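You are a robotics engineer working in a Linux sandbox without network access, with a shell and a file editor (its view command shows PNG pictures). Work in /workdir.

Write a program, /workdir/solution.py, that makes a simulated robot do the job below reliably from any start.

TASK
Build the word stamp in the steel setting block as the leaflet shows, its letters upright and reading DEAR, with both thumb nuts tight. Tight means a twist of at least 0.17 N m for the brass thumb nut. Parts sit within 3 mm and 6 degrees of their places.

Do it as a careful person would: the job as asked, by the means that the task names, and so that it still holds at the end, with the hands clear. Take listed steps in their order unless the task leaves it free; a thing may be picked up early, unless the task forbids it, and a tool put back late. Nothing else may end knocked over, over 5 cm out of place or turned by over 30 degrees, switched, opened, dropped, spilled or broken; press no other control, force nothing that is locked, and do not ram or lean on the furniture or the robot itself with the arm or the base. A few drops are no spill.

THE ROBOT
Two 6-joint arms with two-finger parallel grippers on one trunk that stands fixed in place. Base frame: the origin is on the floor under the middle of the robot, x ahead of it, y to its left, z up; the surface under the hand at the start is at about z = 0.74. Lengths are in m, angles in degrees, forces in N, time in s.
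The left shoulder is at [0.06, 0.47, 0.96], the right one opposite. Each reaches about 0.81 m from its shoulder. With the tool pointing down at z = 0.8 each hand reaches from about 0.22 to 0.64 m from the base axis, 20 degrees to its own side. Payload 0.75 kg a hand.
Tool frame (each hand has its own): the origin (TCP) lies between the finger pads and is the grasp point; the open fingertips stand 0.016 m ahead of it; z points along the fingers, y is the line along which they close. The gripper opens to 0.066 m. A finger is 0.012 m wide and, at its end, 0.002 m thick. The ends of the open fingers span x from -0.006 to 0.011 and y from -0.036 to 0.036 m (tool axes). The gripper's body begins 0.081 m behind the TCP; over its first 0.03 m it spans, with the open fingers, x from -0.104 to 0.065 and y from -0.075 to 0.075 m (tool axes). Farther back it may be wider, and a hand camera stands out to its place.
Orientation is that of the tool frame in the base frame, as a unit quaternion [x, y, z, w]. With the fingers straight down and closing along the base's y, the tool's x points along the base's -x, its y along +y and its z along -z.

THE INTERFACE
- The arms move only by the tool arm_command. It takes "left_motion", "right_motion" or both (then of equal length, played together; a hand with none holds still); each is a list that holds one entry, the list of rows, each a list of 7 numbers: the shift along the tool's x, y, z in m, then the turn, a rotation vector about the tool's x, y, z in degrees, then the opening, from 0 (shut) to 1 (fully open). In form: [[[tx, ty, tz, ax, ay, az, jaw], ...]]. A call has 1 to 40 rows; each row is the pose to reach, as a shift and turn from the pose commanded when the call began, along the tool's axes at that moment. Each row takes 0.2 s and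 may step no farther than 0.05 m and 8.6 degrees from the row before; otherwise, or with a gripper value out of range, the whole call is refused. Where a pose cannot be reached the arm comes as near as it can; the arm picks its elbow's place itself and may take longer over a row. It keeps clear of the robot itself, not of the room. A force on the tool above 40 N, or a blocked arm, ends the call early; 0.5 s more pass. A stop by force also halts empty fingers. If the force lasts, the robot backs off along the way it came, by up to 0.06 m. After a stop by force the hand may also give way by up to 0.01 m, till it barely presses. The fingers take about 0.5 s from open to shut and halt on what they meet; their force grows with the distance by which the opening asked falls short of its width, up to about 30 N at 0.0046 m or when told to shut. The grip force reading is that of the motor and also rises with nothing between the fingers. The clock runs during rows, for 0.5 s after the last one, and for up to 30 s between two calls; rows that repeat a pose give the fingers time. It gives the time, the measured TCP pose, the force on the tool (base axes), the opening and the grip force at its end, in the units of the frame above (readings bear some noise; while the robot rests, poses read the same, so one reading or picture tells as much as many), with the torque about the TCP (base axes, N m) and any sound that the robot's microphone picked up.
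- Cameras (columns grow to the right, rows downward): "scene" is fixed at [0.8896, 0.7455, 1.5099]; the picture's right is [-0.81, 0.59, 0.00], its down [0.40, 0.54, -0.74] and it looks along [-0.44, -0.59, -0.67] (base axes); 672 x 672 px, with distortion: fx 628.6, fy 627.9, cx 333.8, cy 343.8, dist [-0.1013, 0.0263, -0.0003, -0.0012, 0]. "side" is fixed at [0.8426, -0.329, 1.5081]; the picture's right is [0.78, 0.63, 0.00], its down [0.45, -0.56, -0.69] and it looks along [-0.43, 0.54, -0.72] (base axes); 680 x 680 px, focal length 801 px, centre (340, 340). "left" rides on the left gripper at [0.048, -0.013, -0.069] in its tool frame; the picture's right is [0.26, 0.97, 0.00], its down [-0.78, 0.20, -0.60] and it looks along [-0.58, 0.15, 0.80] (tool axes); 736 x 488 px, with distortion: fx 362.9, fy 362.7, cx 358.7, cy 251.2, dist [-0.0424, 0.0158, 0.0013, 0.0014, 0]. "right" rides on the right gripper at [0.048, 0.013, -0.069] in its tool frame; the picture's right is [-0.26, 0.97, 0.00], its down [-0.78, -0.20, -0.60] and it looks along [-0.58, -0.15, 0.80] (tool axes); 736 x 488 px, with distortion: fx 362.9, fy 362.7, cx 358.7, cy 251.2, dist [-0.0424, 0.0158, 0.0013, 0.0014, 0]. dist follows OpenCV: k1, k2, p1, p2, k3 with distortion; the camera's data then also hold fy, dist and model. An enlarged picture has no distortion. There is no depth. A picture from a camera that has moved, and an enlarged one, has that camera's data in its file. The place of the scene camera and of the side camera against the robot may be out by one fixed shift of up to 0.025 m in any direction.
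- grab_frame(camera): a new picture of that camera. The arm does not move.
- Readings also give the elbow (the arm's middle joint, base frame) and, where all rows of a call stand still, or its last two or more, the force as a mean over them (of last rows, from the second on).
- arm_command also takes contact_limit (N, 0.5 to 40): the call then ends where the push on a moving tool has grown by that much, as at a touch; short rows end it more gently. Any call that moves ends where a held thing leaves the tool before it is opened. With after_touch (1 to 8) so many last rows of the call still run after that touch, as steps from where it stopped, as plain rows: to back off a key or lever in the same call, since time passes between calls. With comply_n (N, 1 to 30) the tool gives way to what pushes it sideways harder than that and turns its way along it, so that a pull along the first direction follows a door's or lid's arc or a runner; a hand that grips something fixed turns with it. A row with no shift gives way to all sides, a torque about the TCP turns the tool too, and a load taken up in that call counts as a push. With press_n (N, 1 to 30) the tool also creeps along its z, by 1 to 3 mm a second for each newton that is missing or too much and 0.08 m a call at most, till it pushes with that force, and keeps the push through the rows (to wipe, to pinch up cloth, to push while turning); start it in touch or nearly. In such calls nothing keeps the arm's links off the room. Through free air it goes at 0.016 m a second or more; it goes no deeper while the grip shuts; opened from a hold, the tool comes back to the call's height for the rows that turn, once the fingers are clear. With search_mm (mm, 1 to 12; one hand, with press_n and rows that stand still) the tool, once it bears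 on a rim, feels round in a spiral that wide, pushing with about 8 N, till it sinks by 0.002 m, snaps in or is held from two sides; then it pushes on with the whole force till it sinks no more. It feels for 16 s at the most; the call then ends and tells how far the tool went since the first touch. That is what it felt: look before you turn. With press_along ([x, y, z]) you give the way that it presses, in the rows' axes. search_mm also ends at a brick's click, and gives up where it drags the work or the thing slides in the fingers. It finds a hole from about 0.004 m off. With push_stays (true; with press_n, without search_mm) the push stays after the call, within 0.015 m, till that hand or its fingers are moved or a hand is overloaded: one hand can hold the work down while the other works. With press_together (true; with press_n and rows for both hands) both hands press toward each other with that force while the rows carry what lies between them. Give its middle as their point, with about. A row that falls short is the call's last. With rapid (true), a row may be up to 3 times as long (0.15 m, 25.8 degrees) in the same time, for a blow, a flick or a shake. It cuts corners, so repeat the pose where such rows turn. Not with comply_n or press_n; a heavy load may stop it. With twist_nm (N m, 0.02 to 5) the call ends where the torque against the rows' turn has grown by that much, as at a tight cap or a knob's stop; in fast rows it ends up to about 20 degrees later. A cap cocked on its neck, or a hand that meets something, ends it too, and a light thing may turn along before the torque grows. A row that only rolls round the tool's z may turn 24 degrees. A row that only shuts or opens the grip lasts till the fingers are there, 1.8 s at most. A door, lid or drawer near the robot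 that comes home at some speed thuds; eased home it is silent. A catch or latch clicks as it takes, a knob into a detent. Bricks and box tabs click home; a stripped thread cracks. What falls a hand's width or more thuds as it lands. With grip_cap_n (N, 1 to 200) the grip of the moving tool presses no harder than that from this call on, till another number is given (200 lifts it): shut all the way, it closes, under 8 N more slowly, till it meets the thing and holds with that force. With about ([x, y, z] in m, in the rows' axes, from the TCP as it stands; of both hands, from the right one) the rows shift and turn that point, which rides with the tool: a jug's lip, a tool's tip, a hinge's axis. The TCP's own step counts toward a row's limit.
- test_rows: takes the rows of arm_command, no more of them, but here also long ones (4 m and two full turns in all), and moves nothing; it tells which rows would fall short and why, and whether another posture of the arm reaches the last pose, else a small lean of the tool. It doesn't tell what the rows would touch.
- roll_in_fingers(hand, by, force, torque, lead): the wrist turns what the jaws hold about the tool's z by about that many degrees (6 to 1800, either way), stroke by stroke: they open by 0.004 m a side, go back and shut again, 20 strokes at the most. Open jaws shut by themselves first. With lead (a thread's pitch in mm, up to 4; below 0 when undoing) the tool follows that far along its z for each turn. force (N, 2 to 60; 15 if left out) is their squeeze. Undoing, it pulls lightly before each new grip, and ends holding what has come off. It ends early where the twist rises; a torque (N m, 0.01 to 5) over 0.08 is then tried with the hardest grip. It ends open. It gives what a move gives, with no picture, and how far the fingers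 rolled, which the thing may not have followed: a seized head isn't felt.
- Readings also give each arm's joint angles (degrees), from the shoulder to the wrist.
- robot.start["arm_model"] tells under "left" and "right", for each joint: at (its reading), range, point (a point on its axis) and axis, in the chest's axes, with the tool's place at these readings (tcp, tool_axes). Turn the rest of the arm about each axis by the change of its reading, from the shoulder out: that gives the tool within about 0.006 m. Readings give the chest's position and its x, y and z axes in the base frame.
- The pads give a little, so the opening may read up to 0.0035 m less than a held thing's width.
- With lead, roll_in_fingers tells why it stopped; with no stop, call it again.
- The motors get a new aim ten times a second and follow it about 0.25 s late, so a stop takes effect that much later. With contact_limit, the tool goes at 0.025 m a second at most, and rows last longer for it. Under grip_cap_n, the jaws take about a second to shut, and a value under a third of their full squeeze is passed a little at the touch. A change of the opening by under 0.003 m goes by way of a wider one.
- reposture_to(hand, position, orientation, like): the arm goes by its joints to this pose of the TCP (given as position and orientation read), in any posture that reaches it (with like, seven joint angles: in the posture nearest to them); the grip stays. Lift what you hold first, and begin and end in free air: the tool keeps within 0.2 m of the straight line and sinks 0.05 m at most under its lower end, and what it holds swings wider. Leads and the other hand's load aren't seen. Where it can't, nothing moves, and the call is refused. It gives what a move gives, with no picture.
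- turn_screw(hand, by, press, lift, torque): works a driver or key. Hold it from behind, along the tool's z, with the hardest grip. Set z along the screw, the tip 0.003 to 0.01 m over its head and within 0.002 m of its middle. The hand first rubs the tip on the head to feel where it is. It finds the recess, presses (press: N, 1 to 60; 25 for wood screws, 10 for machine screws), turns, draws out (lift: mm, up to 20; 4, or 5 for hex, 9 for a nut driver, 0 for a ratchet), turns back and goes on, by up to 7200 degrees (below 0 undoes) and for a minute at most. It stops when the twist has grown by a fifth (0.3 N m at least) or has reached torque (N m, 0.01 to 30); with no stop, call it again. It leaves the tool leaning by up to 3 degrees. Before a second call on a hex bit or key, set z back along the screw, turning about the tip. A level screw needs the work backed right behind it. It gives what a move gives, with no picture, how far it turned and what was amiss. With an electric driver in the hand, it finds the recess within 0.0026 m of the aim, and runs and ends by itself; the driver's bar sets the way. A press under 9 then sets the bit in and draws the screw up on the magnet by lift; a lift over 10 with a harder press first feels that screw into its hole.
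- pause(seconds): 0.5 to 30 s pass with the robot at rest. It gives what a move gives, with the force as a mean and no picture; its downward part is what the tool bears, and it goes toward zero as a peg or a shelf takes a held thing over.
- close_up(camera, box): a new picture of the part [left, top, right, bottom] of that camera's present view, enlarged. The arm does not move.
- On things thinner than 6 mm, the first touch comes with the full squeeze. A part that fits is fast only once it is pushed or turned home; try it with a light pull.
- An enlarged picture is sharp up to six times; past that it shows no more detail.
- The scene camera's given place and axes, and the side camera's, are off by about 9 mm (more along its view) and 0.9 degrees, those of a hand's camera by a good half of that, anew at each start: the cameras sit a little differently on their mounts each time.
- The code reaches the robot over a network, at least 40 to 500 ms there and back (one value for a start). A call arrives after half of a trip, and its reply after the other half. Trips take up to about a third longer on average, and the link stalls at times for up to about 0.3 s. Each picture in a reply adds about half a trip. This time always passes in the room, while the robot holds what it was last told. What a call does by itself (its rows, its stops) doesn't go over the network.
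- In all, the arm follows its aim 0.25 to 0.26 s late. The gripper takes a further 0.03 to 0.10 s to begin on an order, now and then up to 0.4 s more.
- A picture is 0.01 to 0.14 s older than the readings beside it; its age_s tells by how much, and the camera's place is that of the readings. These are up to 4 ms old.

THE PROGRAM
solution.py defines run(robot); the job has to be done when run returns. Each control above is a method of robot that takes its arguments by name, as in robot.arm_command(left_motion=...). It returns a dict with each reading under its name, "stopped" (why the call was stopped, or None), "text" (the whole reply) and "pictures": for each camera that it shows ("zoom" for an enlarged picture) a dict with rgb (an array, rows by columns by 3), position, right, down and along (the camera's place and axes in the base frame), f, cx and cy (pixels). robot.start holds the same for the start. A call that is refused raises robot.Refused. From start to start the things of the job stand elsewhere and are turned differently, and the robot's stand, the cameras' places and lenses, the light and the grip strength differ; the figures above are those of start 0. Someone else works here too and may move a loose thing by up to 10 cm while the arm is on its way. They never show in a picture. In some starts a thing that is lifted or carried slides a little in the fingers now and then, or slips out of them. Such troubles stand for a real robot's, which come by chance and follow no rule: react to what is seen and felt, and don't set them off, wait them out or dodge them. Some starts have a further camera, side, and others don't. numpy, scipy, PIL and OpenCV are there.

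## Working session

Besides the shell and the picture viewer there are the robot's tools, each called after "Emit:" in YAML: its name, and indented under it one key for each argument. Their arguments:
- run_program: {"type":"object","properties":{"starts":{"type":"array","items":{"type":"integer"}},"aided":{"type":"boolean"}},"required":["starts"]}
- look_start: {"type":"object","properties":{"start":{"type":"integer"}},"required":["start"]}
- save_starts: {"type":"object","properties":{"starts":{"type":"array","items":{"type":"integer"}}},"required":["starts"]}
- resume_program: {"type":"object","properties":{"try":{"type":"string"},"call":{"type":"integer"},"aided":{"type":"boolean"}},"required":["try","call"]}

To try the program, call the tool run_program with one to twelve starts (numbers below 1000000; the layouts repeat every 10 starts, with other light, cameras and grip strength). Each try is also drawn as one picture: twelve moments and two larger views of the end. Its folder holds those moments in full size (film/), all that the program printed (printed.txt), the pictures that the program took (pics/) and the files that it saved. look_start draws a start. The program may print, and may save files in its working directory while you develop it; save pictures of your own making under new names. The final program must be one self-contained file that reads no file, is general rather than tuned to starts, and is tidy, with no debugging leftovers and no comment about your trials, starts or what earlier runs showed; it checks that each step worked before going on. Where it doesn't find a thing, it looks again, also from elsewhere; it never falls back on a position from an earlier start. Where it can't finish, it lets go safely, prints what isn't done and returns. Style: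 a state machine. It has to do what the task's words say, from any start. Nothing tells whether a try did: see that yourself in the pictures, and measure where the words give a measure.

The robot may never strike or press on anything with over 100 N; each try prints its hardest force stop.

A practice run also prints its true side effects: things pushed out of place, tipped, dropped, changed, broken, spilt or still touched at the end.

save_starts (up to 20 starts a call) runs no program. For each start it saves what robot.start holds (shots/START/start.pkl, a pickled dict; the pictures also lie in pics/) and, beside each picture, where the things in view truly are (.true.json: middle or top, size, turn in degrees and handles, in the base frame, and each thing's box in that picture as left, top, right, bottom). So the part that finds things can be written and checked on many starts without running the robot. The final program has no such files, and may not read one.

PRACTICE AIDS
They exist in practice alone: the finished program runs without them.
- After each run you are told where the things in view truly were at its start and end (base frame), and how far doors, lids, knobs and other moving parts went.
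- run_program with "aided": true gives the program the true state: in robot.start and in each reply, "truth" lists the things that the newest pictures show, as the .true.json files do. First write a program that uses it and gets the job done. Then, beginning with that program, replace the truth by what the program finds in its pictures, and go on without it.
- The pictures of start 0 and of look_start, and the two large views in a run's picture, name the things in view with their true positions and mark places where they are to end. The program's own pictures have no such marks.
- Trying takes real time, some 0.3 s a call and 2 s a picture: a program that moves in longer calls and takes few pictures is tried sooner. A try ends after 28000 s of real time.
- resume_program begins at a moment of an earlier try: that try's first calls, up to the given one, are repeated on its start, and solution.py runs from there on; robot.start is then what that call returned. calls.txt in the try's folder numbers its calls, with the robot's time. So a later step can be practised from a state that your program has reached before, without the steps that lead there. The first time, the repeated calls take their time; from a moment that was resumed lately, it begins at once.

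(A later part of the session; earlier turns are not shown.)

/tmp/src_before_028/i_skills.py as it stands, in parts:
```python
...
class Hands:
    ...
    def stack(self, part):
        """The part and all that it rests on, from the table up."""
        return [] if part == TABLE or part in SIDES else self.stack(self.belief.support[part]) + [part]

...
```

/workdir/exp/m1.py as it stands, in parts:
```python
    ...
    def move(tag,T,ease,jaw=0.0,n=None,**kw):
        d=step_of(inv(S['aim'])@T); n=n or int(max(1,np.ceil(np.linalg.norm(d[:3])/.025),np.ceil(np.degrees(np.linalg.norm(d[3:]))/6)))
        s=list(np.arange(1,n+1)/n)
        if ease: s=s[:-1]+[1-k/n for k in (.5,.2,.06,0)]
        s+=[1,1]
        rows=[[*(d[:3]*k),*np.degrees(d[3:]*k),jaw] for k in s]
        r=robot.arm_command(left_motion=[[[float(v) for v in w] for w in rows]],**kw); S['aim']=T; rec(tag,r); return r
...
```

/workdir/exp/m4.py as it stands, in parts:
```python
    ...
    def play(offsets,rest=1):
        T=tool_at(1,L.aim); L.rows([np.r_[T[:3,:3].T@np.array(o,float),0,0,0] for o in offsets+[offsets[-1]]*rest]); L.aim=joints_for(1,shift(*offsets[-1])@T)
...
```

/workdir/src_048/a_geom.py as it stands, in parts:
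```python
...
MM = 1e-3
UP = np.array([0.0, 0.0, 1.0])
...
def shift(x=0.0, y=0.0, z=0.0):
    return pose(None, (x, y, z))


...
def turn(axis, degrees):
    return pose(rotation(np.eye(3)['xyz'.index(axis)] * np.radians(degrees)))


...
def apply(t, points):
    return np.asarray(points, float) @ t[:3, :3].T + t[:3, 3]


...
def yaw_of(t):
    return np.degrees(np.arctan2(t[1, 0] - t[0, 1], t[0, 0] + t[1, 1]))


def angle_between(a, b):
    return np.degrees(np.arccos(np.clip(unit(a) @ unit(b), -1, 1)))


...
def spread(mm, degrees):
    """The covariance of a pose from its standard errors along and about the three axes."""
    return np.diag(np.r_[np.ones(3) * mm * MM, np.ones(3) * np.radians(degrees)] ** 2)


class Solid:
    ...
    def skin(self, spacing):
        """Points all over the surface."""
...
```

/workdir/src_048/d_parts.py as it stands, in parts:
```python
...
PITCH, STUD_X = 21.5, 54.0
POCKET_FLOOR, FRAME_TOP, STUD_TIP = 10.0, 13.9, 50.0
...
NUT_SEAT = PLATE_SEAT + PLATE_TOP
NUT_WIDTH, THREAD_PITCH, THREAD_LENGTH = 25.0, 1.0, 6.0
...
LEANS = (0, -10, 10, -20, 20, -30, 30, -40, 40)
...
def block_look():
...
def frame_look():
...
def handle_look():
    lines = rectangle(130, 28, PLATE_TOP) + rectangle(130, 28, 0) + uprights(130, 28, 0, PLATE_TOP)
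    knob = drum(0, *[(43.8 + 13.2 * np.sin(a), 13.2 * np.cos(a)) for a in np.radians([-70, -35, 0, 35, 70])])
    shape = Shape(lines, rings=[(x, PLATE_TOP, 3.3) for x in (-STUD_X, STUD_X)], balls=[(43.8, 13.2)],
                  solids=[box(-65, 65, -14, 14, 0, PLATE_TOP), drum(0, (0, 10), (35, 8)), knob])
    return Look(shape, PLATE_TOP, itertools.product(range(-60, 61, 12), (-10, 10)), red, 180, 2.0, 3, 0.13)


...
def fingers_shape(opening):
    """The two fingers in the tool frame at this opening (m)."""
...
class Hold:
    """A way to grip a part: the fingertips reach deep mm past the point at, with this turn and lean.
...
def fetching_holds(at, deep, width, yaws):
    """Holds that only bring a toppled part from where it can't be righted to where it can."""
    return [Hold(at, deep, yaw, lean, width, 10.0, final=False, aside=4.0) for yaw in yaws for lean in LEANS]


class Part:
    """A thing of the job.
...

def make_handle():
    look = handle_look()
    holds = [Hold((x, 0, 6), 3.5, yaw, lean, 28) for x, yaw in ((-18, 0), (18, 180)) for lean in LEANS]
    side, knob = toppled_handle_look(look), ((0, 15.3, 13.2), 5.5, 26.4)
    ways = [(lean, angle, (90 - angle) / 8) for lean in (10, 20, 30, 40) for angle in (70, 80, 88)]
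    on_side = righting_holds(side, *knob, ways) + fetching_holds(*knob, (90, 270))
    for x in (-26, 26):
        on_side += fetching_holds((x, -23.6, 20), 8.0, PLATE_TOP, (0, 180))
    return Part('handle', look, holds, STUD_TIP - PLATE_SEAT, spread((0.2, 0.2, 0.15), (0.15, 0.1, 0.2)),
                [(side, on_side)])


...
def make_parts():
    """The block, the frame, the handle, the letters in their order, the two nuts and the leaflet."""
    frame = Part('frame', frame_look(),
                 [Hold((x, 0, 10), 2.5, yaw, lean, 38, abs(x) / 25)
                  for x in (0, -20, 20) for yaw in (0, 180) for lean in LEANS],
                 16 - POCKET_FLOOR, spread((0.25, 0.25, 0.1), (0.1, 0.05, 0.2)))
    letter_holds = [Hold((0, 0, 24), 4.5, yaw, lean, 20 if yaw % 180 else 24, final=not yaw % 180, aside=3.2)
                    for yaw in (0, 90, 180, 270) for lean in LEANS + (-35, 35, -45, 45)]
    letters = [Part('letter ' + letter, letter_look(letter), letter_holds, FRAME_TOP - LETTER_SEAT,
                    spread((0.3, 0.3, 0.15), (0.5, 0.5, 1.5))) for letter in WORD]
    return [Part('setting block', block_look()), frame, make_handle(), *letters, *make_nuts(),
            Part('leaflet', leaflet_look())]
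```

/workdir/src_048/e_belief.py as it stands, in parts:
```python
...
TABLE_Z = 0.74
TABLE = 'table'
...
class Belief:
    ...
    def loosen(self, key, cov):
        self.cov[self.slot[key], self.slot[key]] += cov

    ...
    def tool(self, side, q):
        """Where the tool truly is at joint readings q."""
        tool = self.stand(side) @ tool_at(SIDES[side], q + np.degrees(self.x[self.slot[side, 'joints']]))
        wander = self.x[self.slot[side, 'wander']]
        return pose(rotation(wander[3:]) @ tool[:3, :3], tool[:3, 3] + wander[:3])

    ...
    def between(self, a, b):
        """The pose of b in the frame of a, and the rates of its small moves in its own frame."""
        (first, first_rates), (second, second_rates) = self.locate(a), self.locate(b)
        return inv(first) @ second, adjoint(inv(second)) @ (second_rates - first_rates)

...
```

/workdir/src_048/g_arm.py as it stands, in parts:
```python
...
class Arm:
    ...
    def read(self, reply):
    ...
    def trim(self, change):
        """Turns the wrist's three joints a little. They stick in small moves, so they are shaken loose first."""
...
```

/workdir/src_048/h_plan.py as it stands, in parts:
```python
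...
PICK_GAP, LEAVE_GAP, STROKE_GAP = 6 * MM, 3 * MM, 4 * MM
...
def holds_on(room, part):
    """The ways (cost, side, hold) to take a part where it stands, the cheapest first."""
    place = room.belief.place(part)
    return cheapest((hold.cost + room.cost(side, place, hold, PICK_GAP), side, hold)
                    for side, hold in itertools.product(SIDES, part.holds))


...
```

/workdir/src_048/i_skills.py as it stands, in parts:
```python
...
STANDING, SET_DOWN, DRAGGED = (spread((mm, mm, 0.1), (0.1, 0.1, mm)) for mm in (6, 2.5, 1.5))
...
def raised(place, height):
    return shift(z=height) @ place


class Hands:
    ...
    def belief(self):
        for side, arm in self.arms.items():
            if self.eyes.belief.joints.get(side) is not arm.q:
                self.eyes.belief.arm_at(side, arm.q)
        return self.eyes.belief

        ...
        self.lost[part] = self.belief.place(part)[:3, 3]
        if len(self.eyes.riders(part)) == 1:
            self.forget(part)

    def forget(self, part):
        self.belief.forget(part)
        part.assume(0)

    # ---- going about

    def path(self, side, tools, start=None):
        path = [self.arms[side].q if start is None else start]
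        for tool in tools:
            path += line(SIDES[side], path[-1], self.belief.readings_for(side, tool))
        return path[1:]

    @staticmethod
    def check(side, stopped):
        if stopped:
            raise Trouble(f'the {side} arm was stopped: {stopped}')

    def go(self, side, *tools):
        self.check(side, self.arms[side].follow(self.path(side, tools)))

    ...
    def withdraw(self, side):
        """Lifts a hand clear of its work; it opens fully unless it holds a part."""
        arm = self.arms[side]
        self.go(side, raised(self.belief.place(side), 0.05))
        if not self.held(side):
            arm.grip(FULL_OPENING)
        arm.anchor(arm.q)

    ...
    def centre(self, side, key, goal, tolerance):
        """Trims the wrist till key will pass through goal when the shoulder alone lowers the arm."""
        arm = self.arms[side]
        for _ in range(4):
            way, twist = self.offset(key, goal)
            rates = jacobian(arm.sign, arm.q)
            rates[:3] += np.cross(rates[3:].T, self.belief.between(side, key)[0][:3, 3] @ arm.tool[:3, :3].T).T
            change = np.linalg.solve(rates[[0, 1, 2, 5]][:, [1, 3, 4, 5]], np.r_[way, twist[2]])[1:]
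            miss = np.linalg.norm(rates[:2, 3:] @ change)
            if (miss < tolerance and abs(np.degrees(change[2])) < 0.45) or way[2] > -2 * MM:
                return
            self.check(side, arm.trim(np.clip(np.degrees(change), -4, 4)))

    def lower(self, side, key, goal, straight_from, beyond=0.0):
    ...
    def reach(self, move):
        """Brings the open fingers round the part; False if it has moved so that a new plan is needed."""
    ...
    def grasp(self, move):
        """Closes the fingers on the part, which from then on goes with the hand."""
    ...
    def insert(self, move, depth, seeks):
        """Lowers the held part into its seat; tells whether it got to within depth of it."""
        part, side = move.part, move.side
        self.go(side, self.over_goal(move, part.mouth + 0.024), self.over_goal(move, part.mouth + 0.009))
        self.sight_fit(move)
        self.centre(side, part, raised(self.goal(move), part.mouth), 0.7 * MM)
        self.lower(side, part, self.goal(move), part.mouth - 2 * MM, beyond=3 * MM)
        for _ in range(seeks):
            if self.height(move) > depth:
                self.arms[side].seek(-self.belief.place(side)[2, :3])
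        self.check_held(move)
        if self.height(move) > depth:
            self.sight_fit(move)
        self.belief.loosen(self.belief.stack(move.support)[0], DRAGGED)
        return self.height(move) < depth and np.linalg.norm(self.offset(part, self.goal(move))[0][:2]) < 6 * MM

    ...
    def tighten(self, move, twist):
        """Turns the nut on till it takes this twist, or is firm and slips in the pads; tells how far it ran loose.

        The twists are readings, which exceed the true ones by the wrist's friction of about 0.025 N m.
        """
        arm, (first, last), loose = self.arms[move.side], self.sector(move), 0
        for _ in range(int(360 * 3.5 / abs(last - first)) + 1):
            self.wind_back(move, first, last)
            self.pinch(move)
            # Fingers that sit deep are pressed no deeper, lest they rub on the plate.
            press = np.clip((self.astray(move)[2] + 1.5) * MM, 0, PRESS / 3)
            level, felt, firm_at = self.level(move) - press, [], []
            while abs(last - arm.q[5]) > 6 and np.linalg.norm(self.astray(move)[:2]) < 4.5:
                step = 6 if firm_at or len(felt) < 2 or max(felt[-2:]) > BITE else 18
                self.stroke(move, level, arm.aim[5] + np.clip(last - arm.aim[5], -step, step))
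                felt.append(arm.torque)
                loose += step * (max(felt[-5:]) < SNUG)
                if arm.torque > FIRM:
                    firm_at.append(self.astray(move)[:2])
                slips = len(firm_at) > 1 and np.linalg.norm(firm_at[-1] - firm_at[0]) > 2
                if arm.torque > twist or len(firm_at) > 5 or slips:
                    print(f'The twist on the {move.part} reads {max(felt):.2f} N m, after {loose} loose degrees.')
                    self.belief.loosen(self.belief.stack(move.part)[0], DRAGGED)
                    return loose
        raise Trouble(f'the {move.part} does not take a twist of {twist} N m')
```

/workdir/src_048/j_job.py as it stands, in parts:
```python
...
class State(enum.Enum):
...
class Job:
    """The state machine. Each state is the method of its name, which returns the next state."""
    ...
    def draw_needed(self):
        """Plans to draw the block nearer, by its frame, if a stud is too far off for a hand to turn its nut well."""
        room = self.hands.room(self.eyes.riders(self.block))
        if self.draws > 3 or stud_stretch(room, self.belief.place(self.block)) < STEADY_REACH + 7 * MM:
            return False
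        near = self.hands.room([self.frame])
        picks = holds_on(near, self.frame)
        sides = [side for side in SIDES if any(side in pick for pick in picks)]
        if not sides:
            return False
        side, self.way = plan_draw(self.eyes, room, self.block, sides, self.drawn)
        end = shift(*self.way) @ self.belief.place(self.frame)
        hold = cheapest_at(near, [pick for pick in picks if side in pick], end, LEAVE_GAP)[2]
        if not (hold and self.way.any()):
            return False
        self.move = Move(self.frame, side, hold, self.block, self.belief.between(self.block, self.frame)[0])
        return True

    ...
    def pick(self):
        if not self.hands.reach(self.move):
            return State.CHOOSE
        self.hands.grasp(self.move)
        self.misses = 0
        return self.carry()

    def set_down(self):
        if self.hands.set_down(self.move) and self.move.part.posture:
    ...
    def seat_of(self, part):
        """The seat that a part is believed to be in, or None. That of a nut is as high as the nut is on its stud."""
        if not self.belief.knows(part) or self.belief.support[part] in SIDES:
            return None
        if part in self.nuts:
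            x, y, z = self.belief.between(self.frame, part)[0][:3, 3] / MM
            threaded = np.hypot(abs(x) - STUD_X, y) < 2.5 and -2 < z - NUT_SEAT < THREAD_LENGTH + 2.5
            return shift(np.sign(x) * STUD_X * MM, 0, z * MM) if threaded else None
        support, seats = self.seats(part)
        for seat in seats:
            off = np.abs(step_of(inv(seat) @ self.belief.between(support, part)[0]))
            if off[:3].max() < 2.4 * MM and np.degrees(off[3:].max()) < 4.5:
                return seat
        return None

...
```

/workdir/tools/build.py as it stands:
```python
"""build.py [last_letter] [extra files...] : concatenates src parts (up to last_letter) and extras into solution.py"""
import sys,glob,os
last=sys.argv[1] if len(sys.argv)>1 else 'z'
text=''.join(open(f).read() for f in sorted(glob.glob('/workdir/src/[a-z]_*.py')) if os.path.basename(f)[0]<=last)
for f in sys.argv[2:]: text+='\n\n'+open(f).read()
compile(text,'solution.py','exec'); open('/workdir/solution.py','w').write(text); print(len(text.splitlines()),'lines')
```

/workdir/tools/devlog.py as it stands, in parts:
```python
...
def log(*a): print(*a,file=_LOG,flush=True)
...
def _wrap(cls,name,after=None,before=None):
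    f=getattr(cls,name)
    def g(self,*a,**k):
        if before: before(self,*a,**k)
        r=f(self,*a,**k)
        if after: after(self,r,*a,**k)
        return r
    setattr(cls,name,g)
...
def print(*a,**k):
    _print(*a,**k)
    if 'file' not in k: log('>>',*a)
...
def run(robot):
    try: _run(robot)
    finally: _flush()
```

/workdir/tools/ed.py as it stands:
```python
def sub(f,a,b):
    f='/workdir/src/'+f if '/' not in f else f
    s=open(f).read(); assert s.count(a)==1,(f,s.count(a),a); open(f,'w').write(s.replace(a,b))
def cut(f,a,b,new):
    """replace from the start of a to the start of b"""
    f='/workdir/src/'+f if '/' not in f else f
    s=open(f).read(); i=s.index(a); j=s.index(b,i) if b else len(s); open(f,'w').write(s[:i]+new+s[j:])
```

View /workdir/view/189d.png

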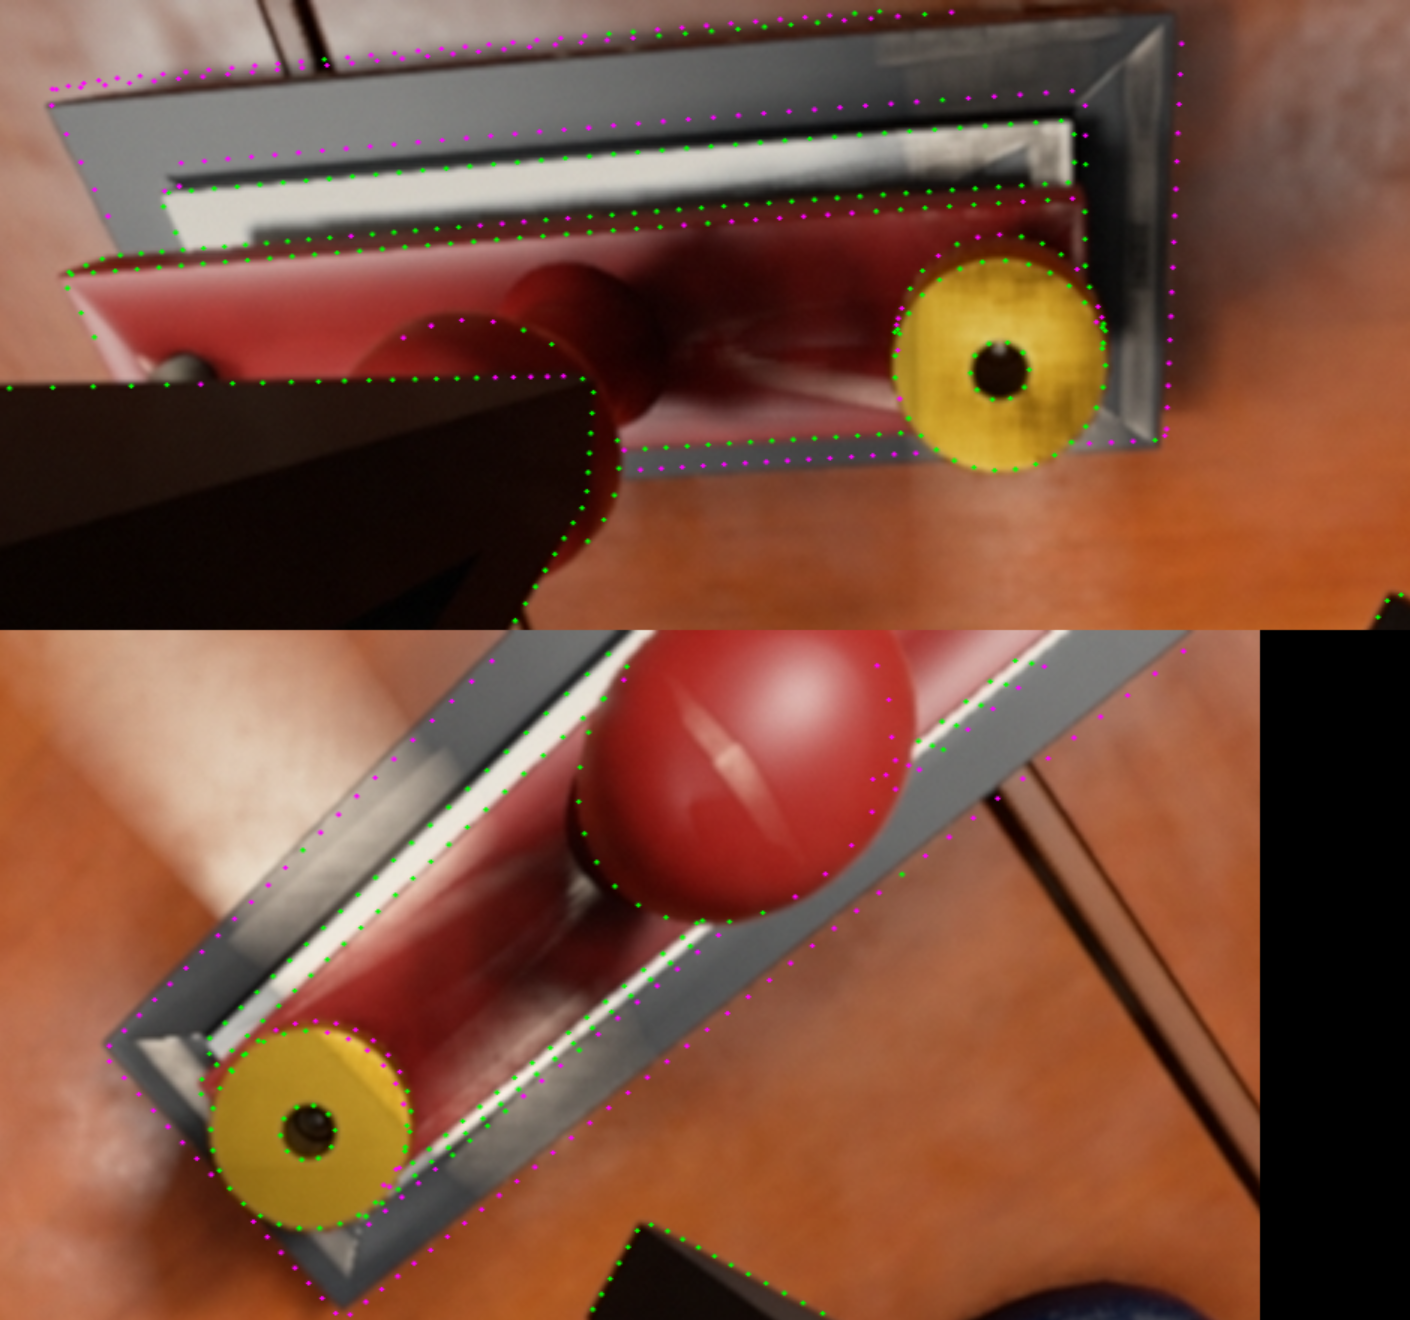

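```bash
cd /workdir; for r in 041_start124 041_start128 033_start102 040_start116; do echo "=== $r"; grep -n "==\|sits.*nut\|>>\|TROUBLE\|inserted" runs/$r/log.txt | grep -B4 -A9 "nut False frame" | cut -c1-150 | head -70; done
```

```text
=== 041_start124
1189:== INSERT second nut at 498 cpu 140
1234:      inserted True 6.9
1243:== VERIFY second nut at 522 cpu 143
1251:== CHOOSE second nut at 523 cpu 144
1252:      sits second nut False frame [-55.5   -0.34  46.55   6.29  -3.3  179.86]
1254:== PICK second nut at 523 cpu 145
1280:== INSERT second nut at 534 cpu 148
1325:      inserted True 7.0
1334:== VERIFY second nut at 559 cpu 151
1341:== CHOOSE second nut at 560 cpu 152
1342:      sits second nut True frame [-54.     0.01  43.62   0.49  -0.08 -45.  ]
1343:>> The second nut is put in place.
1345:== CHOOSE second nut at 560 cpu 152
1346:      sits second nut True frame [-54.     0.    43.62   0.     0.     0.  ]
=== 041_start128
1005:== INSERT second nut at 428 cpu 118
1040:      inserted True 7.6
1049:== VERIFY second nut at 448 cpu 122
1056:== CHOOSE second nut at 449 cpu 123
1057:      sits second nut False frame [53.22 -1.36 46.97 -4.31 -4.36 89.92]
1059:== PICK second nut at 449 cpu 124
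1082:== INSERT second nut at 459 cpu 127
1120:      inserted True 8.9
1129:== VERIFY second nut at 480 cpu 130
1136:== CHOOSE second nut at 481 cpu 130
1137:      sits second nut True frame [ 53.11   1.61  45.72  -4.12  -3.13 134.93]
1138:>> The second nut is put in place.
1140:== CHOOSE second nut at 481 cpu 130
1141:      sits second nut True frame [54.    0.   45.72  0.    0.    0.  ]
--
1271:>> screw: the fingers do not come to rest round the second nut
1272:== RECOVER second nut at 529 cpu 148
1277:== SURVEY second nut at 533 cpu 148
1278:== CHOOSE second nut at 533 cpu 148
1279:      sits second nut False frame [53.46 -0.37 46.31  1.45 -3.22  0.03]
1281:== CHOOSE second nut at 533 cpu 148
1282:      sits second nut False frame [53.46 -0.37 46.31  1.45 -3.22  0.03]
1284:== PICK second nut at 533 cpu 150
1309:== INSERT second nut at 543 cpu 154
1353:      inserted True 8.3
1362:== VERIFY second nut at 566 cpu 158
1369:== CHOOSE second nut at 567 cpu 159
1370:      sits second nut False frame [ 53.17   2.04  47.03   3.51  -4.41 -44.97]
1372:== PICK second nut at 567 cpu 161
1392:== INSERT second nut at 575 cpu 164
1433:      inserted True 8.7
1442:== VERIFY second nut at 598 cpu 168
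1449:== CHOOSE second nut at 599 cpu 169
1450:      sits second nut False frame [ 53.87  -1.92  47.4    5.13  -3.47 -89.92]
1452:== PICK second nut at 599 cpu 170
1472:== INSERT second nut at 608 cpu 174
1509:      inserted True 9.1
1518:== VERIFY second nut at 629 cpu 177
1525:== CHOOSE second nut at 630 cpu 178
1526:      sits second nut True frame [  54.16   -0.2    45.95    5.08   -0.54 -134.93]
1527:>> The second nut is put in place.
1529:== CHOOSE second nut at 630 cpu 178
1530:      sits second nut True frame [54.    0.   45.95  0.    0.    0.  ]
=== 033_start102
1998:== INSERT second nut at 820 cpu 276
2046:      inserted True 4.3
2057:== VERIFY second nut at 846 cpu 281
2065:== CHOOSE second nut at 847 cpu 282
2066:      sits second nut False frame [51.52  2.62 42.62 -0.66  1.86 89.99]
2068:== PICK second nut at 847 cpu 284
2099:== INSERT second nut at 857 cpu 289
2111:!! TROUBLE the setting block is not where it was
2112:>> insert: the setting block is not where it was
2113:== RECOVER second nut at 865 cpu 292
2115:== SURVEY second nut at 866 cpu 293
2157:== CHOOSE second nut at 894 cpu 315
2158:!! TROUBLE not found: [setting block]
2159:>> choose: not found: [setting block]
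=== 040_start116
958:>> verify: the first nut is not where it was left
959:== RECOVER first nut at 375 cpu 85
963:== SURVEY first nut at 378 cpu 86
974:== CHOOSE first nut at 383 cpu 89
976:      sits first nut False frame [-50.41  -0.17  37.03   4.13  24.6    0.  ]
978:== PICK first nut at 383 cpu 90
1008:== INSERT first nut at 391 cpu 93
1055:      inserted True 3.2
1062:== VERIFY first nut at 413 cpu 97
1071:== CHOOSE first nut at 414 cpu 98
1073:      sits first nut True frame [-54.35  -0.17  41.72  -0.52   0.43 -45.  ]
1074:>> The first nut is put in place.
1076:== CHOOSE first nut at 414 cpu 98
1079:== SCREW first nut at 414 cpu 100
```

```bash
cd /workdir; cat runs/048_start186/printed.txt | cut -c1-260; for s in 178 180 182 183 184 185 187 190 192; do echo "-- $s"; grep -v "is put in\|is run down\|made snug\|is tightened\|The twist" runs/048_start$s/printed.txt | cut -c1-170; tail -1 runs/048_start$s/calls.txt; done; cat exp/x_both.py; cat tools/word.py; cat exp/t_fake.py
```

```text
The frame is put in place.
The letter D is put in place.
The letter E is put in place.
The letter A is put in place.
The letter R is put in place.
The handle is put in place.
The first nut is put in place.
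The first nut is run down.
insert: the left arm was stopped: stopped in row 4 (left hand): the held thing left the tool; the commanded pose is now the measured one
The second nut did not go in.
insert: arm_command was refused: row 1 steps farther than a row can; nothing moved
The second nut is put in place.
The twist on the second nut reads 0.14 N m, after 228 loose degrees.
The second nut is made snug.
The twist on the first nut reads 0.34 N m, after 336 loose degrees.
The first nut is tightened.
The twist on the second nut reads 0.35 N m, after 0 loose degrees.
The second nut is tightened.
The twist on the first nut reads 0.27 N m, after 12 loose degrees.
The first nut is tightened.
-- 178
set_down: the right arm was stopped: stopped in row 10 (right hand): the held thing left the tool; the commanded pose is now the measured one
613 1359.5 s arm_command
-- 180
pick: the letter E is not where it was
665 1444.3 s arm_command
-- 182
614 1355.1 s arm_command
-- 183
pick: the letter E is not where it was
607 1415.1 s arm_command
-- 184
604 1164.4 s arm_command
-- 185
564 1113.0 s arm_command
-- 187
608 1295.9 s arm_command
-- 190
pick: the letter R is not where it was
664 1374.2 s arm_command
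-- 192
set_down: the right arm was stopped: stopped in row 10 (right hand): the held thing left the tool; the commanded pose is now the measured one
638 1275.3 s arm_command
def _until(job,part,state,done):
    for _ in range(40):
        try: state=getattr(job,state.name.lower())()
        except Trouble as t:
            print(state.name,t); job.troubles+=1; state=State.RECOVER
            if job.troubles>6: raise
        if state is State.CHOOSE and part not in job.missing() and done(): return
        if state is State.RETREAT: raise Trouble('gave up')
def _topple(job,part,at,deep,width,ways,spins):
    import random
    job.steps=[(part,Work.PLACE)]; job.tries=0
    keep=part.postures[part.posture]; post=part.posture
    part.holds=righting_holds(part.look,at,deep,width,ways,spins)
    for _ in range(3):
        room=job.hands.room([part]); part.posture=1
        spots=list(free_spots(job.eyes,room,part)); part.posture=post; random.Random(int(job.hands.arms['left'].reply['clock']*10)).shuffle(spots)
        picks=holds_on(room,part)
        job.move=next((m for m in (plan_setting_down(room,part,picks,[s]) for s in spots) if m and room.cost(m.side,job.belief.place(TABLE)@m.place,m.hold,LEAVE_GAP)<5),None)
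        print('TOPPLE',part,len(picks),_mv(job.move))
        if job.move is None: part.assume(post); return False
        if job.hands.reach(job.move): break
    job.hands.grasp(job.move); job.hands.set_down(job.move); job.hands.lose(part)
    _until(job,part,State.SURVEY,lambda:True)
    print('  -> posture',part.posture,S6(job.belief.place(part))); return True
def _harness(robot):
    job=Job(robot); job.draws=9; job.rise(); job.survey()
    a,b=job.nuts
    def right(p):
        job.steps=[(p,Work.PLACE)]; job.tries=0
        if p.posture: _until(job,p,State.CHOOSE,lambda:p.posture==0)
        print('RIGHTED',p,p.posture,S6(job.belief.place(p)),'tries',job.tries)
    S=range(0,360,30); W=[(-38,-82,0),(-42,-82,0)]
    for scene in (2,1):
        try:
            if scene==0: _topple(job,a,(0,0,10),3.5,25,W,S); right(a)
            if scene==1:
                _topple(job,b,(0,0,10),3.5,25,W,S)
                if b.posture==1: _topple(job,b,(0,0,12.5),4,25,[(-20,-60,0),(-30,-60,0)],(0,))
                right(b)
            if scene==2: _topple(job,job.handle,(0,0,43.8),5,26.4,[(-30,-75,0),(-45,-80,0),(-50,-85,0),(-40,-75,0),(-20,-65,0)],(0,180)); right(job.handle)
        except Trouble as t:
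            print('FAILED',scene,t); job.troubles=0; job.recover(); job.survey()
    job.retreat()
_job=_run
def _run(robot):
    at=np.array(robot.start['pictures']['scene']['position'])
    (_harness if any(np.abs(at-k).max()<2e-4 for k in [[0.8019, 0.9422, 1.3252], [0.9525, -0.2206, 1.3683], [-0.2424, -0.4461, 1.7712]]) else _job)(robot)
"""word.py out run:x,y ... : the picture of each run that shows the four set letters best (laid flat, as read from the robot), and its last picture"""
import sys,glob,json,cv2,numpy as np
sys.path.insert(0,'/workdir/tools'); from mont import mont
def flat(f,at,z,half=(0.05,0.09),px=0.0005):
    d=json.load(open(f[:-3]+'json')); im=cv2.imread(f)
    xs=at[0]+half[0]-np.arange(0,2*half[0],px); ys=at[1]+half[1]-np.arange(0,2*half[1],px)
    Y,X=np.meshgrid(ys,xs); P=np.dstack([X,Y,np.full(X.shape,z)])-d['position']
    c=P@np.array([d['right'],d['down'],d['along']]).T
    x,y=c[...,0]/np.maximum(c[...,2],1e-3),c[...,1]/np.maximum(c[...,2],1e-3); r2=np.minimum(x*x+y*y,2.5); k=d.get('dist',[0]*5); g=1+r2*(k[0]+r2*k[1])
    return cv2.remap(im,np.float32(x*g*d['f']+d['cx']),np.float32(y*g*d['f']+d['cy']),cv2.INTER_LINEAR)
ims=[];last=[]
for a in sys.argv[2:]:
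    run,at=a.split(':'); at=[float(v) for v in at.split(',')]
    fs=sorted(glob.glob(f'/workdir/runs/{run}/pics/*_left.png')+glob.glob(f'/workdir/runs/{run}/pics/*_right.png'),key=lambda f:int(f.split('/')[-1].split('_')[0]))
    fl=[flat(f,at,0.778) for f in fs]
    def red(i): b,g,r=np.moveaxis(i[70:130,130:230].astype(float)+5,-1,0); return ((r>1.6*g)&(g-b<0.15*(r-b))).mean()
    def score(i):
        i=i[50:150,80:280].astype(np.float32); g=i.mean(2); w=(i.min(2)>0.7*i.max(2))&(g>110)
        ink=cv2.morphologyEx(g,cv2.MORPH_BLACKHAT,np.ones((9,9)))>50
        return (ink&(cv2.blur(np.float32(w),(15,15))>0.35)).sum()
    k=int(np.argmax([score(i) for i in fl]))
    im=fl[k].copy(); cv2.putText(im,run[-3:]+' '+fs[k].split('/')[-1][:3],(4,16),0,0.55,(0,255,0),2); ims.append(im)
    im=cv2.imread(fs[-1]); cv2.putText(im,run[-3:],(8,36),0,1.2,(0,255,0),3); last.append(im)
mont(ims,4,sys.argv[1]+'_word.png'); mont(last,3,sys.argv[1]+'_last.png',0.65)
"""kinematic dry run: a fake robot that moves perfectly and a fake vision that knows the truth"""
exec(open('/workdir/tools/dev.py').read())
s=int(sys.argv[1]); T=layout(s)
if len(T)<10: T.append(truepose(.39,.6,-90))
class Fake:
    class Refused(Exception): pass
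    def __init__(f):
        f.start=pickle.load(open(f'/workdir/shots/{s}/start.pkl','rb')); f.aim={k:toolof(f.start,k) for k in SIDES}; f.jaw={k:.066 for k in SIDES}; f.n=0; f.t=0; f.torque=0
        f.mount={k:inv(f.aim[k])@Picture(f.start['pictures'][k]).given for k in SIDES}
    def tool(f,k):
        q=joints_for(SIDES[k],f.aim[k]); return tool_at(SIDES[k],2*q-held_up(SIDES[k],q))
    def reply(f):
        r={'stopped':None,'text':'','clock':f.t}; f.n+=1
        for k in SIDES:
            t=f.tool(k); r.update({k+'_orientation':Rotation.from_matrix(t[:3,:3]).as_quat(),k+'_position':t[:3,3],k+'_gripper_width':f.jaw[k],k+'_ft_force':np.zeros(3),k+'_wrist_torque':-f.torque*t[:3,2],k+'_gripper_force':0})
        return r
    def arm_command(f,left_motion=None,right_motion=None,**o):
        k='left' if left_motion else 'right'; rows=(left_motion or right_motion)[0]; assert 1<=len(rows)<=40,len(rows)
        P=[np.eye(4)]+[pose_of(np.r_[r[:3],np.radians(r[3:6])]) for r in rows]
        for a,b in zip(P,P[1:]):
            d=S6(inv(a)@b); ang=np.linalg.norm(d[3:]); assert np.linalg.norm(d[:3])<50 and (ang<8.6 or (ang<24 and np.linalg.norm(d[:3])<2 and np.hypot(*d[3:5])<2)),d
        f.aim[k]=f.aim[k]@P[-1]; f.jaw[k]=max(rows[-1][6]*.066,J.move.hold.width-.001 if J.move and rows[-1][6]==0 else 0); f.t+=.5+.2*len(rows)
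        f.torque=.3*(J.move is not None and J.move.part in J.nuts and rows[-1][6]==0 and J.belief.support[J.move.part]==J.frame and J.hands.height(J.move)<0)
        return f.reply()
    def reposture_to(f,hand,position,orientation,like): f.aim[hand]=pose(Rotation.from_quat(orientation).as_matrix(),position); f.t+=1.5; return f.reply()
    def grab_frame(f,camera):
        d=dict(f.start['pictures'][camera]); c=f.tool(camera)@f.mount[camera]; d.update(position=c[:3,3],right=c[:3,0],down=c[:3,1],along=c[:3,2]); f.t+=.5; return {'pictures':{camera:d}}
def _find(e,part,*a,**k): e.belief.seat(part,TABLE,shift(z=-.74)@T[e.parts.index(part)],spread(.1,.1)); return True
Eyes.find=_find; Eyes.track=Eyes.confirm=Eyes.gauge_fingers=lambda *a,**k:True; Eyes.map_table=lambda e:e.bare.fill(True)
F=Fake(); J=Job(F); t0=time.time()
for n in('pick','draw','set_down','screw'):
    def w(f,n):
        def g(j):
            m=j.move; print('  ',n,m.part,m.side,'lean %.0f'%angle_between(m.hold.tool[:3,2],-UP),*([j.way*1e3] if n=='draw' else []),'t%.0f'%F.t); return f(j)
        return g
    if n!='pick' or '-v' in sys.argv: setattr(Job,n,w(getattr(Job,n),n))
_p=print
def print(*a):
    if not str(a[0]).startswith('The ') or 'not' in a[0]: _p(*a)
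J.run(); _p('layout',s,'calls',F.n,'sim %.0f cpu %.0f'%(F.t,time.time()-t0),'stretch %.0f'%(stud_stretch(J.hands.room(),J.belief.place(J.block))*1e3),'drawn',J.drawn*1e3)
```

```bash
cd /workdir; cat > exp/p49.py <<'E'
import sys; sys.path.insert(0,'/workdir/tools')
from ed import *
sub('d_parts.py','''    """Holds that only bring a toppled part from where it can't be righted to where it can."""''',
'''    """Holds that only bring a part from where it can't be taken properly to where it can."""''')
sub('d_parts.py','''def make_handle():
    look = handle_look()
    holds = [Hold((x, 0, 6), 3.5, yaw, lean, 28) for x, yaw in ((-18, 0), (18, 180)) for lean in LEANS]
''','''def make_frame():
    holds = [Hold((x, 0, 10), 2.5, yaw, lean, 38, abs(x) / 25)
             for x in (0, -20, 20) for yaw in (0, 180) for lean in LEANS]
    # Where it lies right beside something, it is fetched by its free wall, with one finger in a window.
    holds += [Hold((slot * PITCH, y, 11), 2.0, yaw, lean, 9.65, 10.0 + abs(slot) + abs(lean) / 10, False, 3.7)
              for slot in (-0.5, 0.5, -1.5, 1.5) for y in (-14.2, 14.2) for yaw in (0, 180) for lean in LEANS[:5]]
    return Part('frame', frame_look(), holds, 16 - POCKET_FLOOR, spread((0.25, 0.25, 0.1), (0.1, 0.05, 0.2)))


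def make_handle():
    look = handle_look()
    holds = [Hold((x, 0, 6), 3.5, yaw, lean, 28) for x, yaw in ((-18, 0), (18, 180)) for lean in LEANS]
    holds += fetching_holds((0, 0, 43.8), 5.5, 26.4, range(0, 360, 90))
''')
cut('d_parts.py',"    frame = Part('frame', frame_look(),","    letter_holds =","")
sub('d_parts.py',"block_look()), frame, make_handle()","block_look()), make_frame(), make_handle()")
sub('i_skills.py','''        arm = self.arms[side]
        self.go(side, raised(self.belief.place(side), 0.05))
''','''        arm, tool = self.arms[side], self.belief.place(side)
        self.go(side, raised(tool, np.clip(TABLE_Z + 0.2 - tool[2, 3], 0, 0.05)))
''')
sub('i_skills.py','''            self.check(side, arm.trim(np.clip(np.degrees(change), -4, 4)))
''','''            change = np.degrees(change)
            self.check(side, arm.trim(change / max(1.0, np.abs(change).sum() / 5)))
''')
sub('i_skills.py','''    # ---- going about
''','''    def jostled(self, part):
        """Notes that work on a part may have dragged the block, and shifted what is stacked on it within its play."""
        block, *others = self.belief.stack(part)
        self.belief.loosen(block, DRAGGED)
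        for other in others:
            self.belief.loosen(other, other.play)

    # ---- going about
''')
sub('i_skills.py',"        self.belief.loosen(self.belief.stack(move.support)[0], DRAGGED)\n","        self.jostled(move.support)\n")
sub('i_skills.py',"self.belief.loosen(self.belief.stack(move.part)[0], DRAGGED)","self.jostled(move.support)")
sub('j_job.py',"        picks = holds_on(near, self.frame)\n","        picks = [pick for pick in holds_on(near, self.frame) if pick[2].final]\n")
sub('j_job.py','''        if not self.hands.reach(self.move):
            return State.CHOOSE
        self.hands.grasp(self.move)
''','''        if not self.hands.reach(self.move):
            return State.CHOOSE
        if self.move.part in self.nuts and self.seat_of(self.move.part) is not None:
            self.hands.withdraw(self.move.side)
            return State.CHOOSE
        self.hands.grasp(self.move)
''')
sub('j_job.py','''            x, y, z = self.belief.between(self.frame, part)[0][:3, 3] / MM
            threaded = np.hypot(abs(x) - STUD_X, y) < 2.5 and -2 < z - NUT_SEAT < THREAD_LENGTH + 2.5
            return shift(np.sign(x) * STUD_X * MM, 0, z * MM) if threaded else None
''','''            # Beside its stud a nut couldn't stand this near to it. Lifting it would lift the whole stamp.
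            place = self.belief.between(self.frame, part)[0]
            x, y, z = place[:3, 3] / MM
            threaded = (np.hypot(abs(x) - STUD_X, y) < 7 and -5 < z - NUT_SEAT < THREAD_LENGTH + 2.5
                        and angle_between(place[:3, 2], UP) < 15 and not part.posture)
            return shift(np.sign(x) * STUD_X * MM, 0, z * MM) if threaded else None
''')
E
python exp/p49.py; cat > exp/t_wall.py <<'E'
exec(open('/workdir/tools/dev.py').read())
P=make_parts(); fr=P[1]
for h in fr.holds:
    if h.final or abs(h.tool[1,3]-.0142)>1e-3 or not 0<apply(h.tool,(3.7e-3,0,.014))[0]<.02: continue
    pts=np.vstack([s.skin(.5*MM) for s in fingers_shape(h.width+2*PICK_GAP).solids[::2]])
    for dz in (0,2,4):
        w=apply(shift(z=dz*MM)@h.tool,pts)/MM; w=w[(w[:,2]<13.9-.6)&(w[:,1]<9.35)]
        print('lean %.0f yaw %.0f dz %d'%(angle_between(h.tool[:3,2],-UP)*np.sign(h.tool[0,2]),yaw_of(h.tool@turn('y',180)),dz),*(['x %.1f..%.1f y %.1f..%.1f zmin %.1f'%(w[:,0].min()-10.75,w[:,0].max()-10.75,w[:,1].min(),w[:,1].max(),w[:,2].min())] if len(w) else []))
E
python exp/t_wall.py
```

```text
lean 0 yaw 0 dz 0 x -6.2..6.0 y 0.2..3.5 zmin 9.0
lean 0 yaw 0 dz 2 x -5.8..5.4 y 0.9..3.5 zmin 11.0
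lean 0 yaw 0 dz 4 x -5.3..4.6 y 1.8..3.5 zmin 13.0
lean 10 yaw 0 dz 0 x -6.9..5.4 y -0.3..3.5 zmin 8.1
lean 10 yaw 0 dz 2 x -6.1..5.1 y 0.6..3.5 zmin 10.1
lean 10 yaw 0 dz 4 x -5.2..1.8 y 1.5..3.5 zmin 12.1
lean -10 yaw 0 dz 0 x -5.7..6.9 y -0.3..3.5 zmin 8.2
lean -10 yaw 0 dz 2 x -5.6..5.9 y 0.6..3.5 zmin 10.2
lean -10 yaw 0 dz 4 x -1.9..4.7 y 1.5..3.5 zmin 12.2
lean 20 yaw 0 dz 0 x -8.0..5.0 y -0.8..3.5 zmin 7.3
lean 20 yaw 0 dz 2 x -6.7..5.0 y 0.0..3.5 zmin 9.3
lean 20 yaw 0 dz 4 x -5.5..1.1 y 0.9..3.5 zmin 11.3
lean -20 yaw 0 dz 0 x -5.7..8.2 y -0.8..3.5 zmin 7.5
lean -20 yaw 0 dz 2 x -5.7..6.5 y 0.0..3.5 zmin 9.5
lean -20 yaw 0 dz 4 x -0.8..4.9 y 1.3..3.5 zmin 11.5
lean -0 yaw 180 dz 0 x -6.0..6.2 y 0.2..3.5 zmin 9.0
lean -0 yaw 180 dz 2 x -5.4..5.8 y 0.9..3.5 zmin 11.0
lean -0 yaw 180 dz 4 x -4.6..5.3 y 1.8..3.5 zmin 13.0
lean -10 yaw 180 dz 0 x -5.4..6.9 y -0.3..3.5 zmin 8.1
lean -10 yaw 180 dz 2 x -5.1..6.1 y 0.6..3.5 zmin 10.1
lean -10 yaw 180 dz 4 x -1.8..5.2 y 1.5..3.5 zmin 12.1
lean 10 yaw 180 dz 0 x -6.9..5.7 y -0.3..3.5 zmin 8.2
lean 10 yaw 180 dz 2 x -5.9..5.6 y 0.6..3.5 zmin 10.2
lean 10 yaw 180 dz 4 x -4.7..1.9 y 1.5..3.5 zmin 12.2
lean -20 yaw 180 dz 0 x -5.0..8.0 y -0.8..3.5 zmin 7.3
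lean -20 yaw 180 dz 2 x -5.0..6.7 y 0.0..3.5 zmin 9.3
lean -20 yaw 180 dz 4 x -1.1..5.5 y 0.9..3.5 zmin 11.3
lean 20 yaw 180 dz 0 x -8.2..5.7 y -0.8..3.5 zmin 7.5
lean 20 yaw 180 dz 2 x -6.5..5.7 y 0.0..3.5 zmin 9.5
lean 20 yaw 180 dz 4 x -4.9..0.8 y 1.3..3.5 zmin 11.5
```

```bash
cd /workdir; python - <<'E'
import sys; sys.path.insert(0,'/workdir/tools')
from ed import *
sub('d_parts.py',"(slot * PITCH, y, 11), 2.0","(slot * PITCH, y, 10), 2.0")
E
(python exp/t_fake.py 1 & python exp/t_fake.py 9; wait) 2>&1 | tail -40; tail -42 runs/048_start181/calls.txt | head -0; sed -n 36,60p runs/048_start181/calls.txt
cat > exp/x_first.py <<'E'
def _run(robot):
    job=Job(robot); job.steps=job.steps[:1]; job.inspect=lambda:State.RETREAT; job.run()
E
cat > exp/x_fetch.py <<'E'
_fetched=set(); _picks=Job.picks
def _p2(job,part):
    r=_picks(job,part)
    if part in (job.frame,job.handle) and part not in _fetched and not part.posture and job.belief.support[part]==TABLE:
        r2=[p for p in r if not p[2].final]; log('  FETCH',part,len(r),len(r2))
        return r2 or r
    return r
Job.picks=_p2
_wrap(Hands,'grasp',lambda s,r,m:_fetched.add(m.part))
E
python tools/build.py z tools/devlog.py exp/x_first.py
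```

```text
   set_down letter E left lean 30 t144
   set_down first nut right lean 1 t397
   screw first nut left lean 1 t466
   set_down second nut right lean 22 t579
   screw second nut left lean 1 t659
   screw first nut left lean 1 t774
   screw second nut left lean 1 t825
   screw first nut left lean 1 t852
layout 9 calls 428 sim 892 cpu 16 stretch 533 drawn [0. 0. 0.]
   set_down letter R left lean 30 t256
   set_down first nut left lean 12 t399
   screw first nut left lean 1 t480
   screw second nut left lean 1 t611
   screw first nut left lean 1 t727
   screw second nut left lean 1 t777
   screw first nut left lean 1 t803
layout 1 calls 399 sim 842 cpu 22 stretch 575 drawn [0. 0. 0.]
36 94.8 s arm_command
37 96.8 s arm_command
38 98.0 s arm_command
39 98.8 s reposture_to
40 100.3 s arm_command
41 102.1 s arm_command
42 103.3 s arm_command
43 104.1 s reposture_to
44 105.5 s arm_command
45 107.3 s arm_command
46 108.5 s arm_command
47 109.3 s reposture_to
48 110.8 s arm_command
49 112.6 s arm_command
50 113.8 s arm_command
51 114.6 s reposture_to
52 116.0 s arm_command
53 117.0 s arm_command
54 118.2 s arm_command
55 118.9 s reposture_to
56 120.4 s arm_command
57 121.2 s arm_command
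58 122.4 s arm_command
59 123.4 s arm_command
60 124.6 s arm_command
2459 lines
```

Emit:
resume_program:
  try: "048_start181"
  call: 39

```text
start 181: the program ran to its end; ended at 196 s after 48 calls; force stops 0; side effects: none; picture: runs/049_start181/film.png
truly, at the start (base frame, m): steel setting block middle [0.456, 0.107, 0.748], turned -94.0 degrees; letter frame middle [0.28, -0.066, 0.765], turned -71.0 degrees; letter block middle [0.45, -0.036, 0.756], turned 113.0 degrees; letter block middle [0.439, 0.237, 0.756], turned -27.0 degrees; letter block middle [0.49, 0.248, 0.756], turned -174.0 degrees; letter block middle [0.44, 0.286, 0.756], turned -19.0 degrees; red stamp handle middle [0.308, 0.11, 0.768], turned -100.0 degrees; brass thumb nut middle [0.319, 0.267, 0.747], turned -33.0 degrees; brass thumb nut middle [0.372, 0.214, 0.747], turned -50.0 degrees; teal cipher disc middle [0.39, -0.155, 0.746], turned 12.0 degrees; white end cap middle [0.315, -0.165, 0.75], turned 90.0 degrees; yellow cipher disc middle [0.47, -0.155, 0.746], turned 137.0 degrees; pencil middle [0.621, 0.01, 0.827], turned 91.0 degrees; colored pencil middle [0.621, 0.019, 0.826], turned 90.0 degrees; colored pencil middle [0.621, 0.027, 0.827], turned 89.0 degrees; red cipher disc middle [0.39, -0.235, 0.746], turned -176.0 degrees
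truly, at the end (base frame, m): steel setting block middle [0.456, 0.107, 0.748], turned -94.0 degrees; letter frame middle [0.398, 0.106, 0.765], turned -93.0 degrees; letter block middle [0.45, -0.036, 0.756], turned 113.0 degrees; letter block middle [0.439, 0.237, 0.756], turned -27.0 degrees; letter block middle [0.49, 0.248, 0.756], turned -174.0 degrees; letter block middle [0.44, 0.286, 0.756], turned -19.0 degrees; red stamp handle middle [0.308, 0.11, 0.768], turned -100.0 degrees; brass thumb nut middle [0.319, 0.267, 0.747], turned -33.0 degrees; brass thumb nut middle [0.372, 0.214, 0.747], turned -50.0 degrees; maple bridge middle [0.33, -0.355, 0.745], turned -87.0 degrees; steel knurled nut middle [0.312, -0.24, 0.747], turned 90.0 degrees; stamp leaflet middle [0.378, 0.535, 0.873], turned -89.0 degrees; green iron foot middle [0.435, -0.355, 0.81], turned -90.0 degrees; red cipher disc middle [0.39, -0.235, 0.746], turned -176.0 degrees; brass post middle [0.472, -0.491, 0.799], turned 90.0 degrees; white end cap middle [0.315, -0.165, 0.75], turned 90.0 degrees
choose: there is no way to get at the frame
choose: there is no way to get at the frame
choose: there is no way to get at the frame
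choose: there is no way to get at the frame
choose: there is no way to get at the frame
choose: there is no way to get at the frame
choose: there is no way to get at the frame
choose: there is no way to get at the frame
choose: there is no way to get at the frame
Not done: the frame is not put in place.
```

```bash
cd /workdir; grep -v "^   #" runs/049_start181/log.txt | head -60 | cut -c1-160; ls runs/049_start181 | head -40
```

```text
== RISE  at 0 cpu 1
== SURVEY  at 4 cpu 1
     gauge True
  look v006 left
     find leaflet True 0.89,0.78 table [387.81 524.45   0.    -0.     0.   -90.91]
     find setting block True 0.91,0.91 table [452.36 108.67  -0.     0.01   0.01  84.52]
     find frame True 0.92,0.91 table [395.32 109.57   0.02  -0.01  -0.01  85.91]
     find handle True 0.81,0.67 table [305.31 115.71  -0.     0.01   0.02  78.25]
     find letter D False
     find letter E True 0.79,0.77 table [441.49 240.47   0.    -0.    -0.   -27.61]
     find letter A True 0.91,0.85 table [ 491.66  248.37    0.      0.      0.   -174.2 ]
     find letter R True 0.77,0.75 table [443.3  288.79   0.     0.     0.   -22.17]
     find first nut True 0.94,0.92 table [372.67 217.95   0.    -0.    -0.    -0.  ]
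     find second nut True 0.78,0.73 table [321.72 273.4    0.     0.    -0.    -0.  ]
  look v008 left
     find letter D True 0.87,0.81 table [456.43 -29.24   0.    -0.     0.   114.99]
  look v010 left
     gauge True
  look v013 right
  look v015 right
== CHOOSE  at 15 cpu 19
      sits frame False table [396.8  110.94   0.05  -0.04  -0.04  87.61]
!! TROUBLE there is no way to get at the frame
>> choose: there is no way to get at the frame
== RECOVER  at 15 cpu 19
== SURVEY  at 19 cpu 19
== CHOOSE  at 19 cpu 19
      sits frame False table [396.8  110.94   0.05  -0.04  -0.04  87.61]
!! TROUBLE there is no way to get at the frame
>> choose: there is no way to get at the frame
== RECOVER  at 19 cpu 20
== SURVEY  at 23 cpu 20
== CHOOSE  at 23 cpu 20
      sits frame False table [396.8  110.94   0.05  -0.04  -0.04  87.61]
!! TROUBLE there is no way to get at the frame
>> choose: there is no way to get at the frame
== RECOVER  at 23 cpu 21
== SURVEY  at 27 cpu 21
== CHOOSE  at 27 cpu 21
      sits frame False table [396.8  110.94   0.05  -0.04  -0.04  87.61]
!! TROUBLE there is no way to get at the frame
>> choose: there is no way to get at the frame
== RECOVER  at 27 cpu 21
== SURVEY  at 31 cpu 21
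== CHOOSE  at 31 cpu 21
      sits frame False table [396.8  110.94   0.05  -0.04  -0.04  87.61]
!! TROUBLE there is no way to get at the frame
>> choose: there is no way to get at the frame
== RECOVER  at 31 cpu 22
== SURVEY  at 35 cpu 22
== CHOOSE  at 35 cpu 22
      sits frame False table [396.8  110.94   0.05  -0.04  -0.04  87.61]
!! TROUBLE there is no way to get at the frame
>> choose: there is no way to get at the frame
== RECOVER  at 35 cpu 23
== SURVEY  at 39 cpu 23
== CHOOSE  at 39 cpu 23
      sits frame False table [396.8  110.94   0.05  -0.04  -0.04  87.61]
!! TROUBLE there is no way to get at the frame
>> choose: there is no way to get at the frame
calls.txt
film
film.png
log.txt
pics
printed.txt
s000_RISE.pkl
s004_SURVEY.pkl
s015_CHOOSE.pkl
s015_RECOVER.pkl
s019_CHOOSE.pkl
s019_RECOVER.pkl
s019_SURVEY.pkl
s023_CHOOSE.pkl
s023_RECOVER.pkl
s023_SURVEY.pkl
s027_CHOOSE.pkl
s027_RECOVER.pkl
s027_SURVEY.pkl
s031_CHOOSE.pkl
s031_RECOVER.pkl
s031_SURVEY.pkl
s035_CHOOSE.pkl
s035_RECOVER.pkl
s035_SURVEY.pkl
s039_CHOOSE.pkl
s039_RECOVER.pkl
s039_SURVEY.pkl
s043_CHOOSE.pkl
s043_RECOVER.pkl
s043_SURVEY.pkl
s047_CHOOSE.pkl
s047_RETREAT.pkl
s047_SURVEY.pkl
solution.py
v006.jpg
v006.pkl
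v008.jpg
v008.pkl
v010.jpg
```

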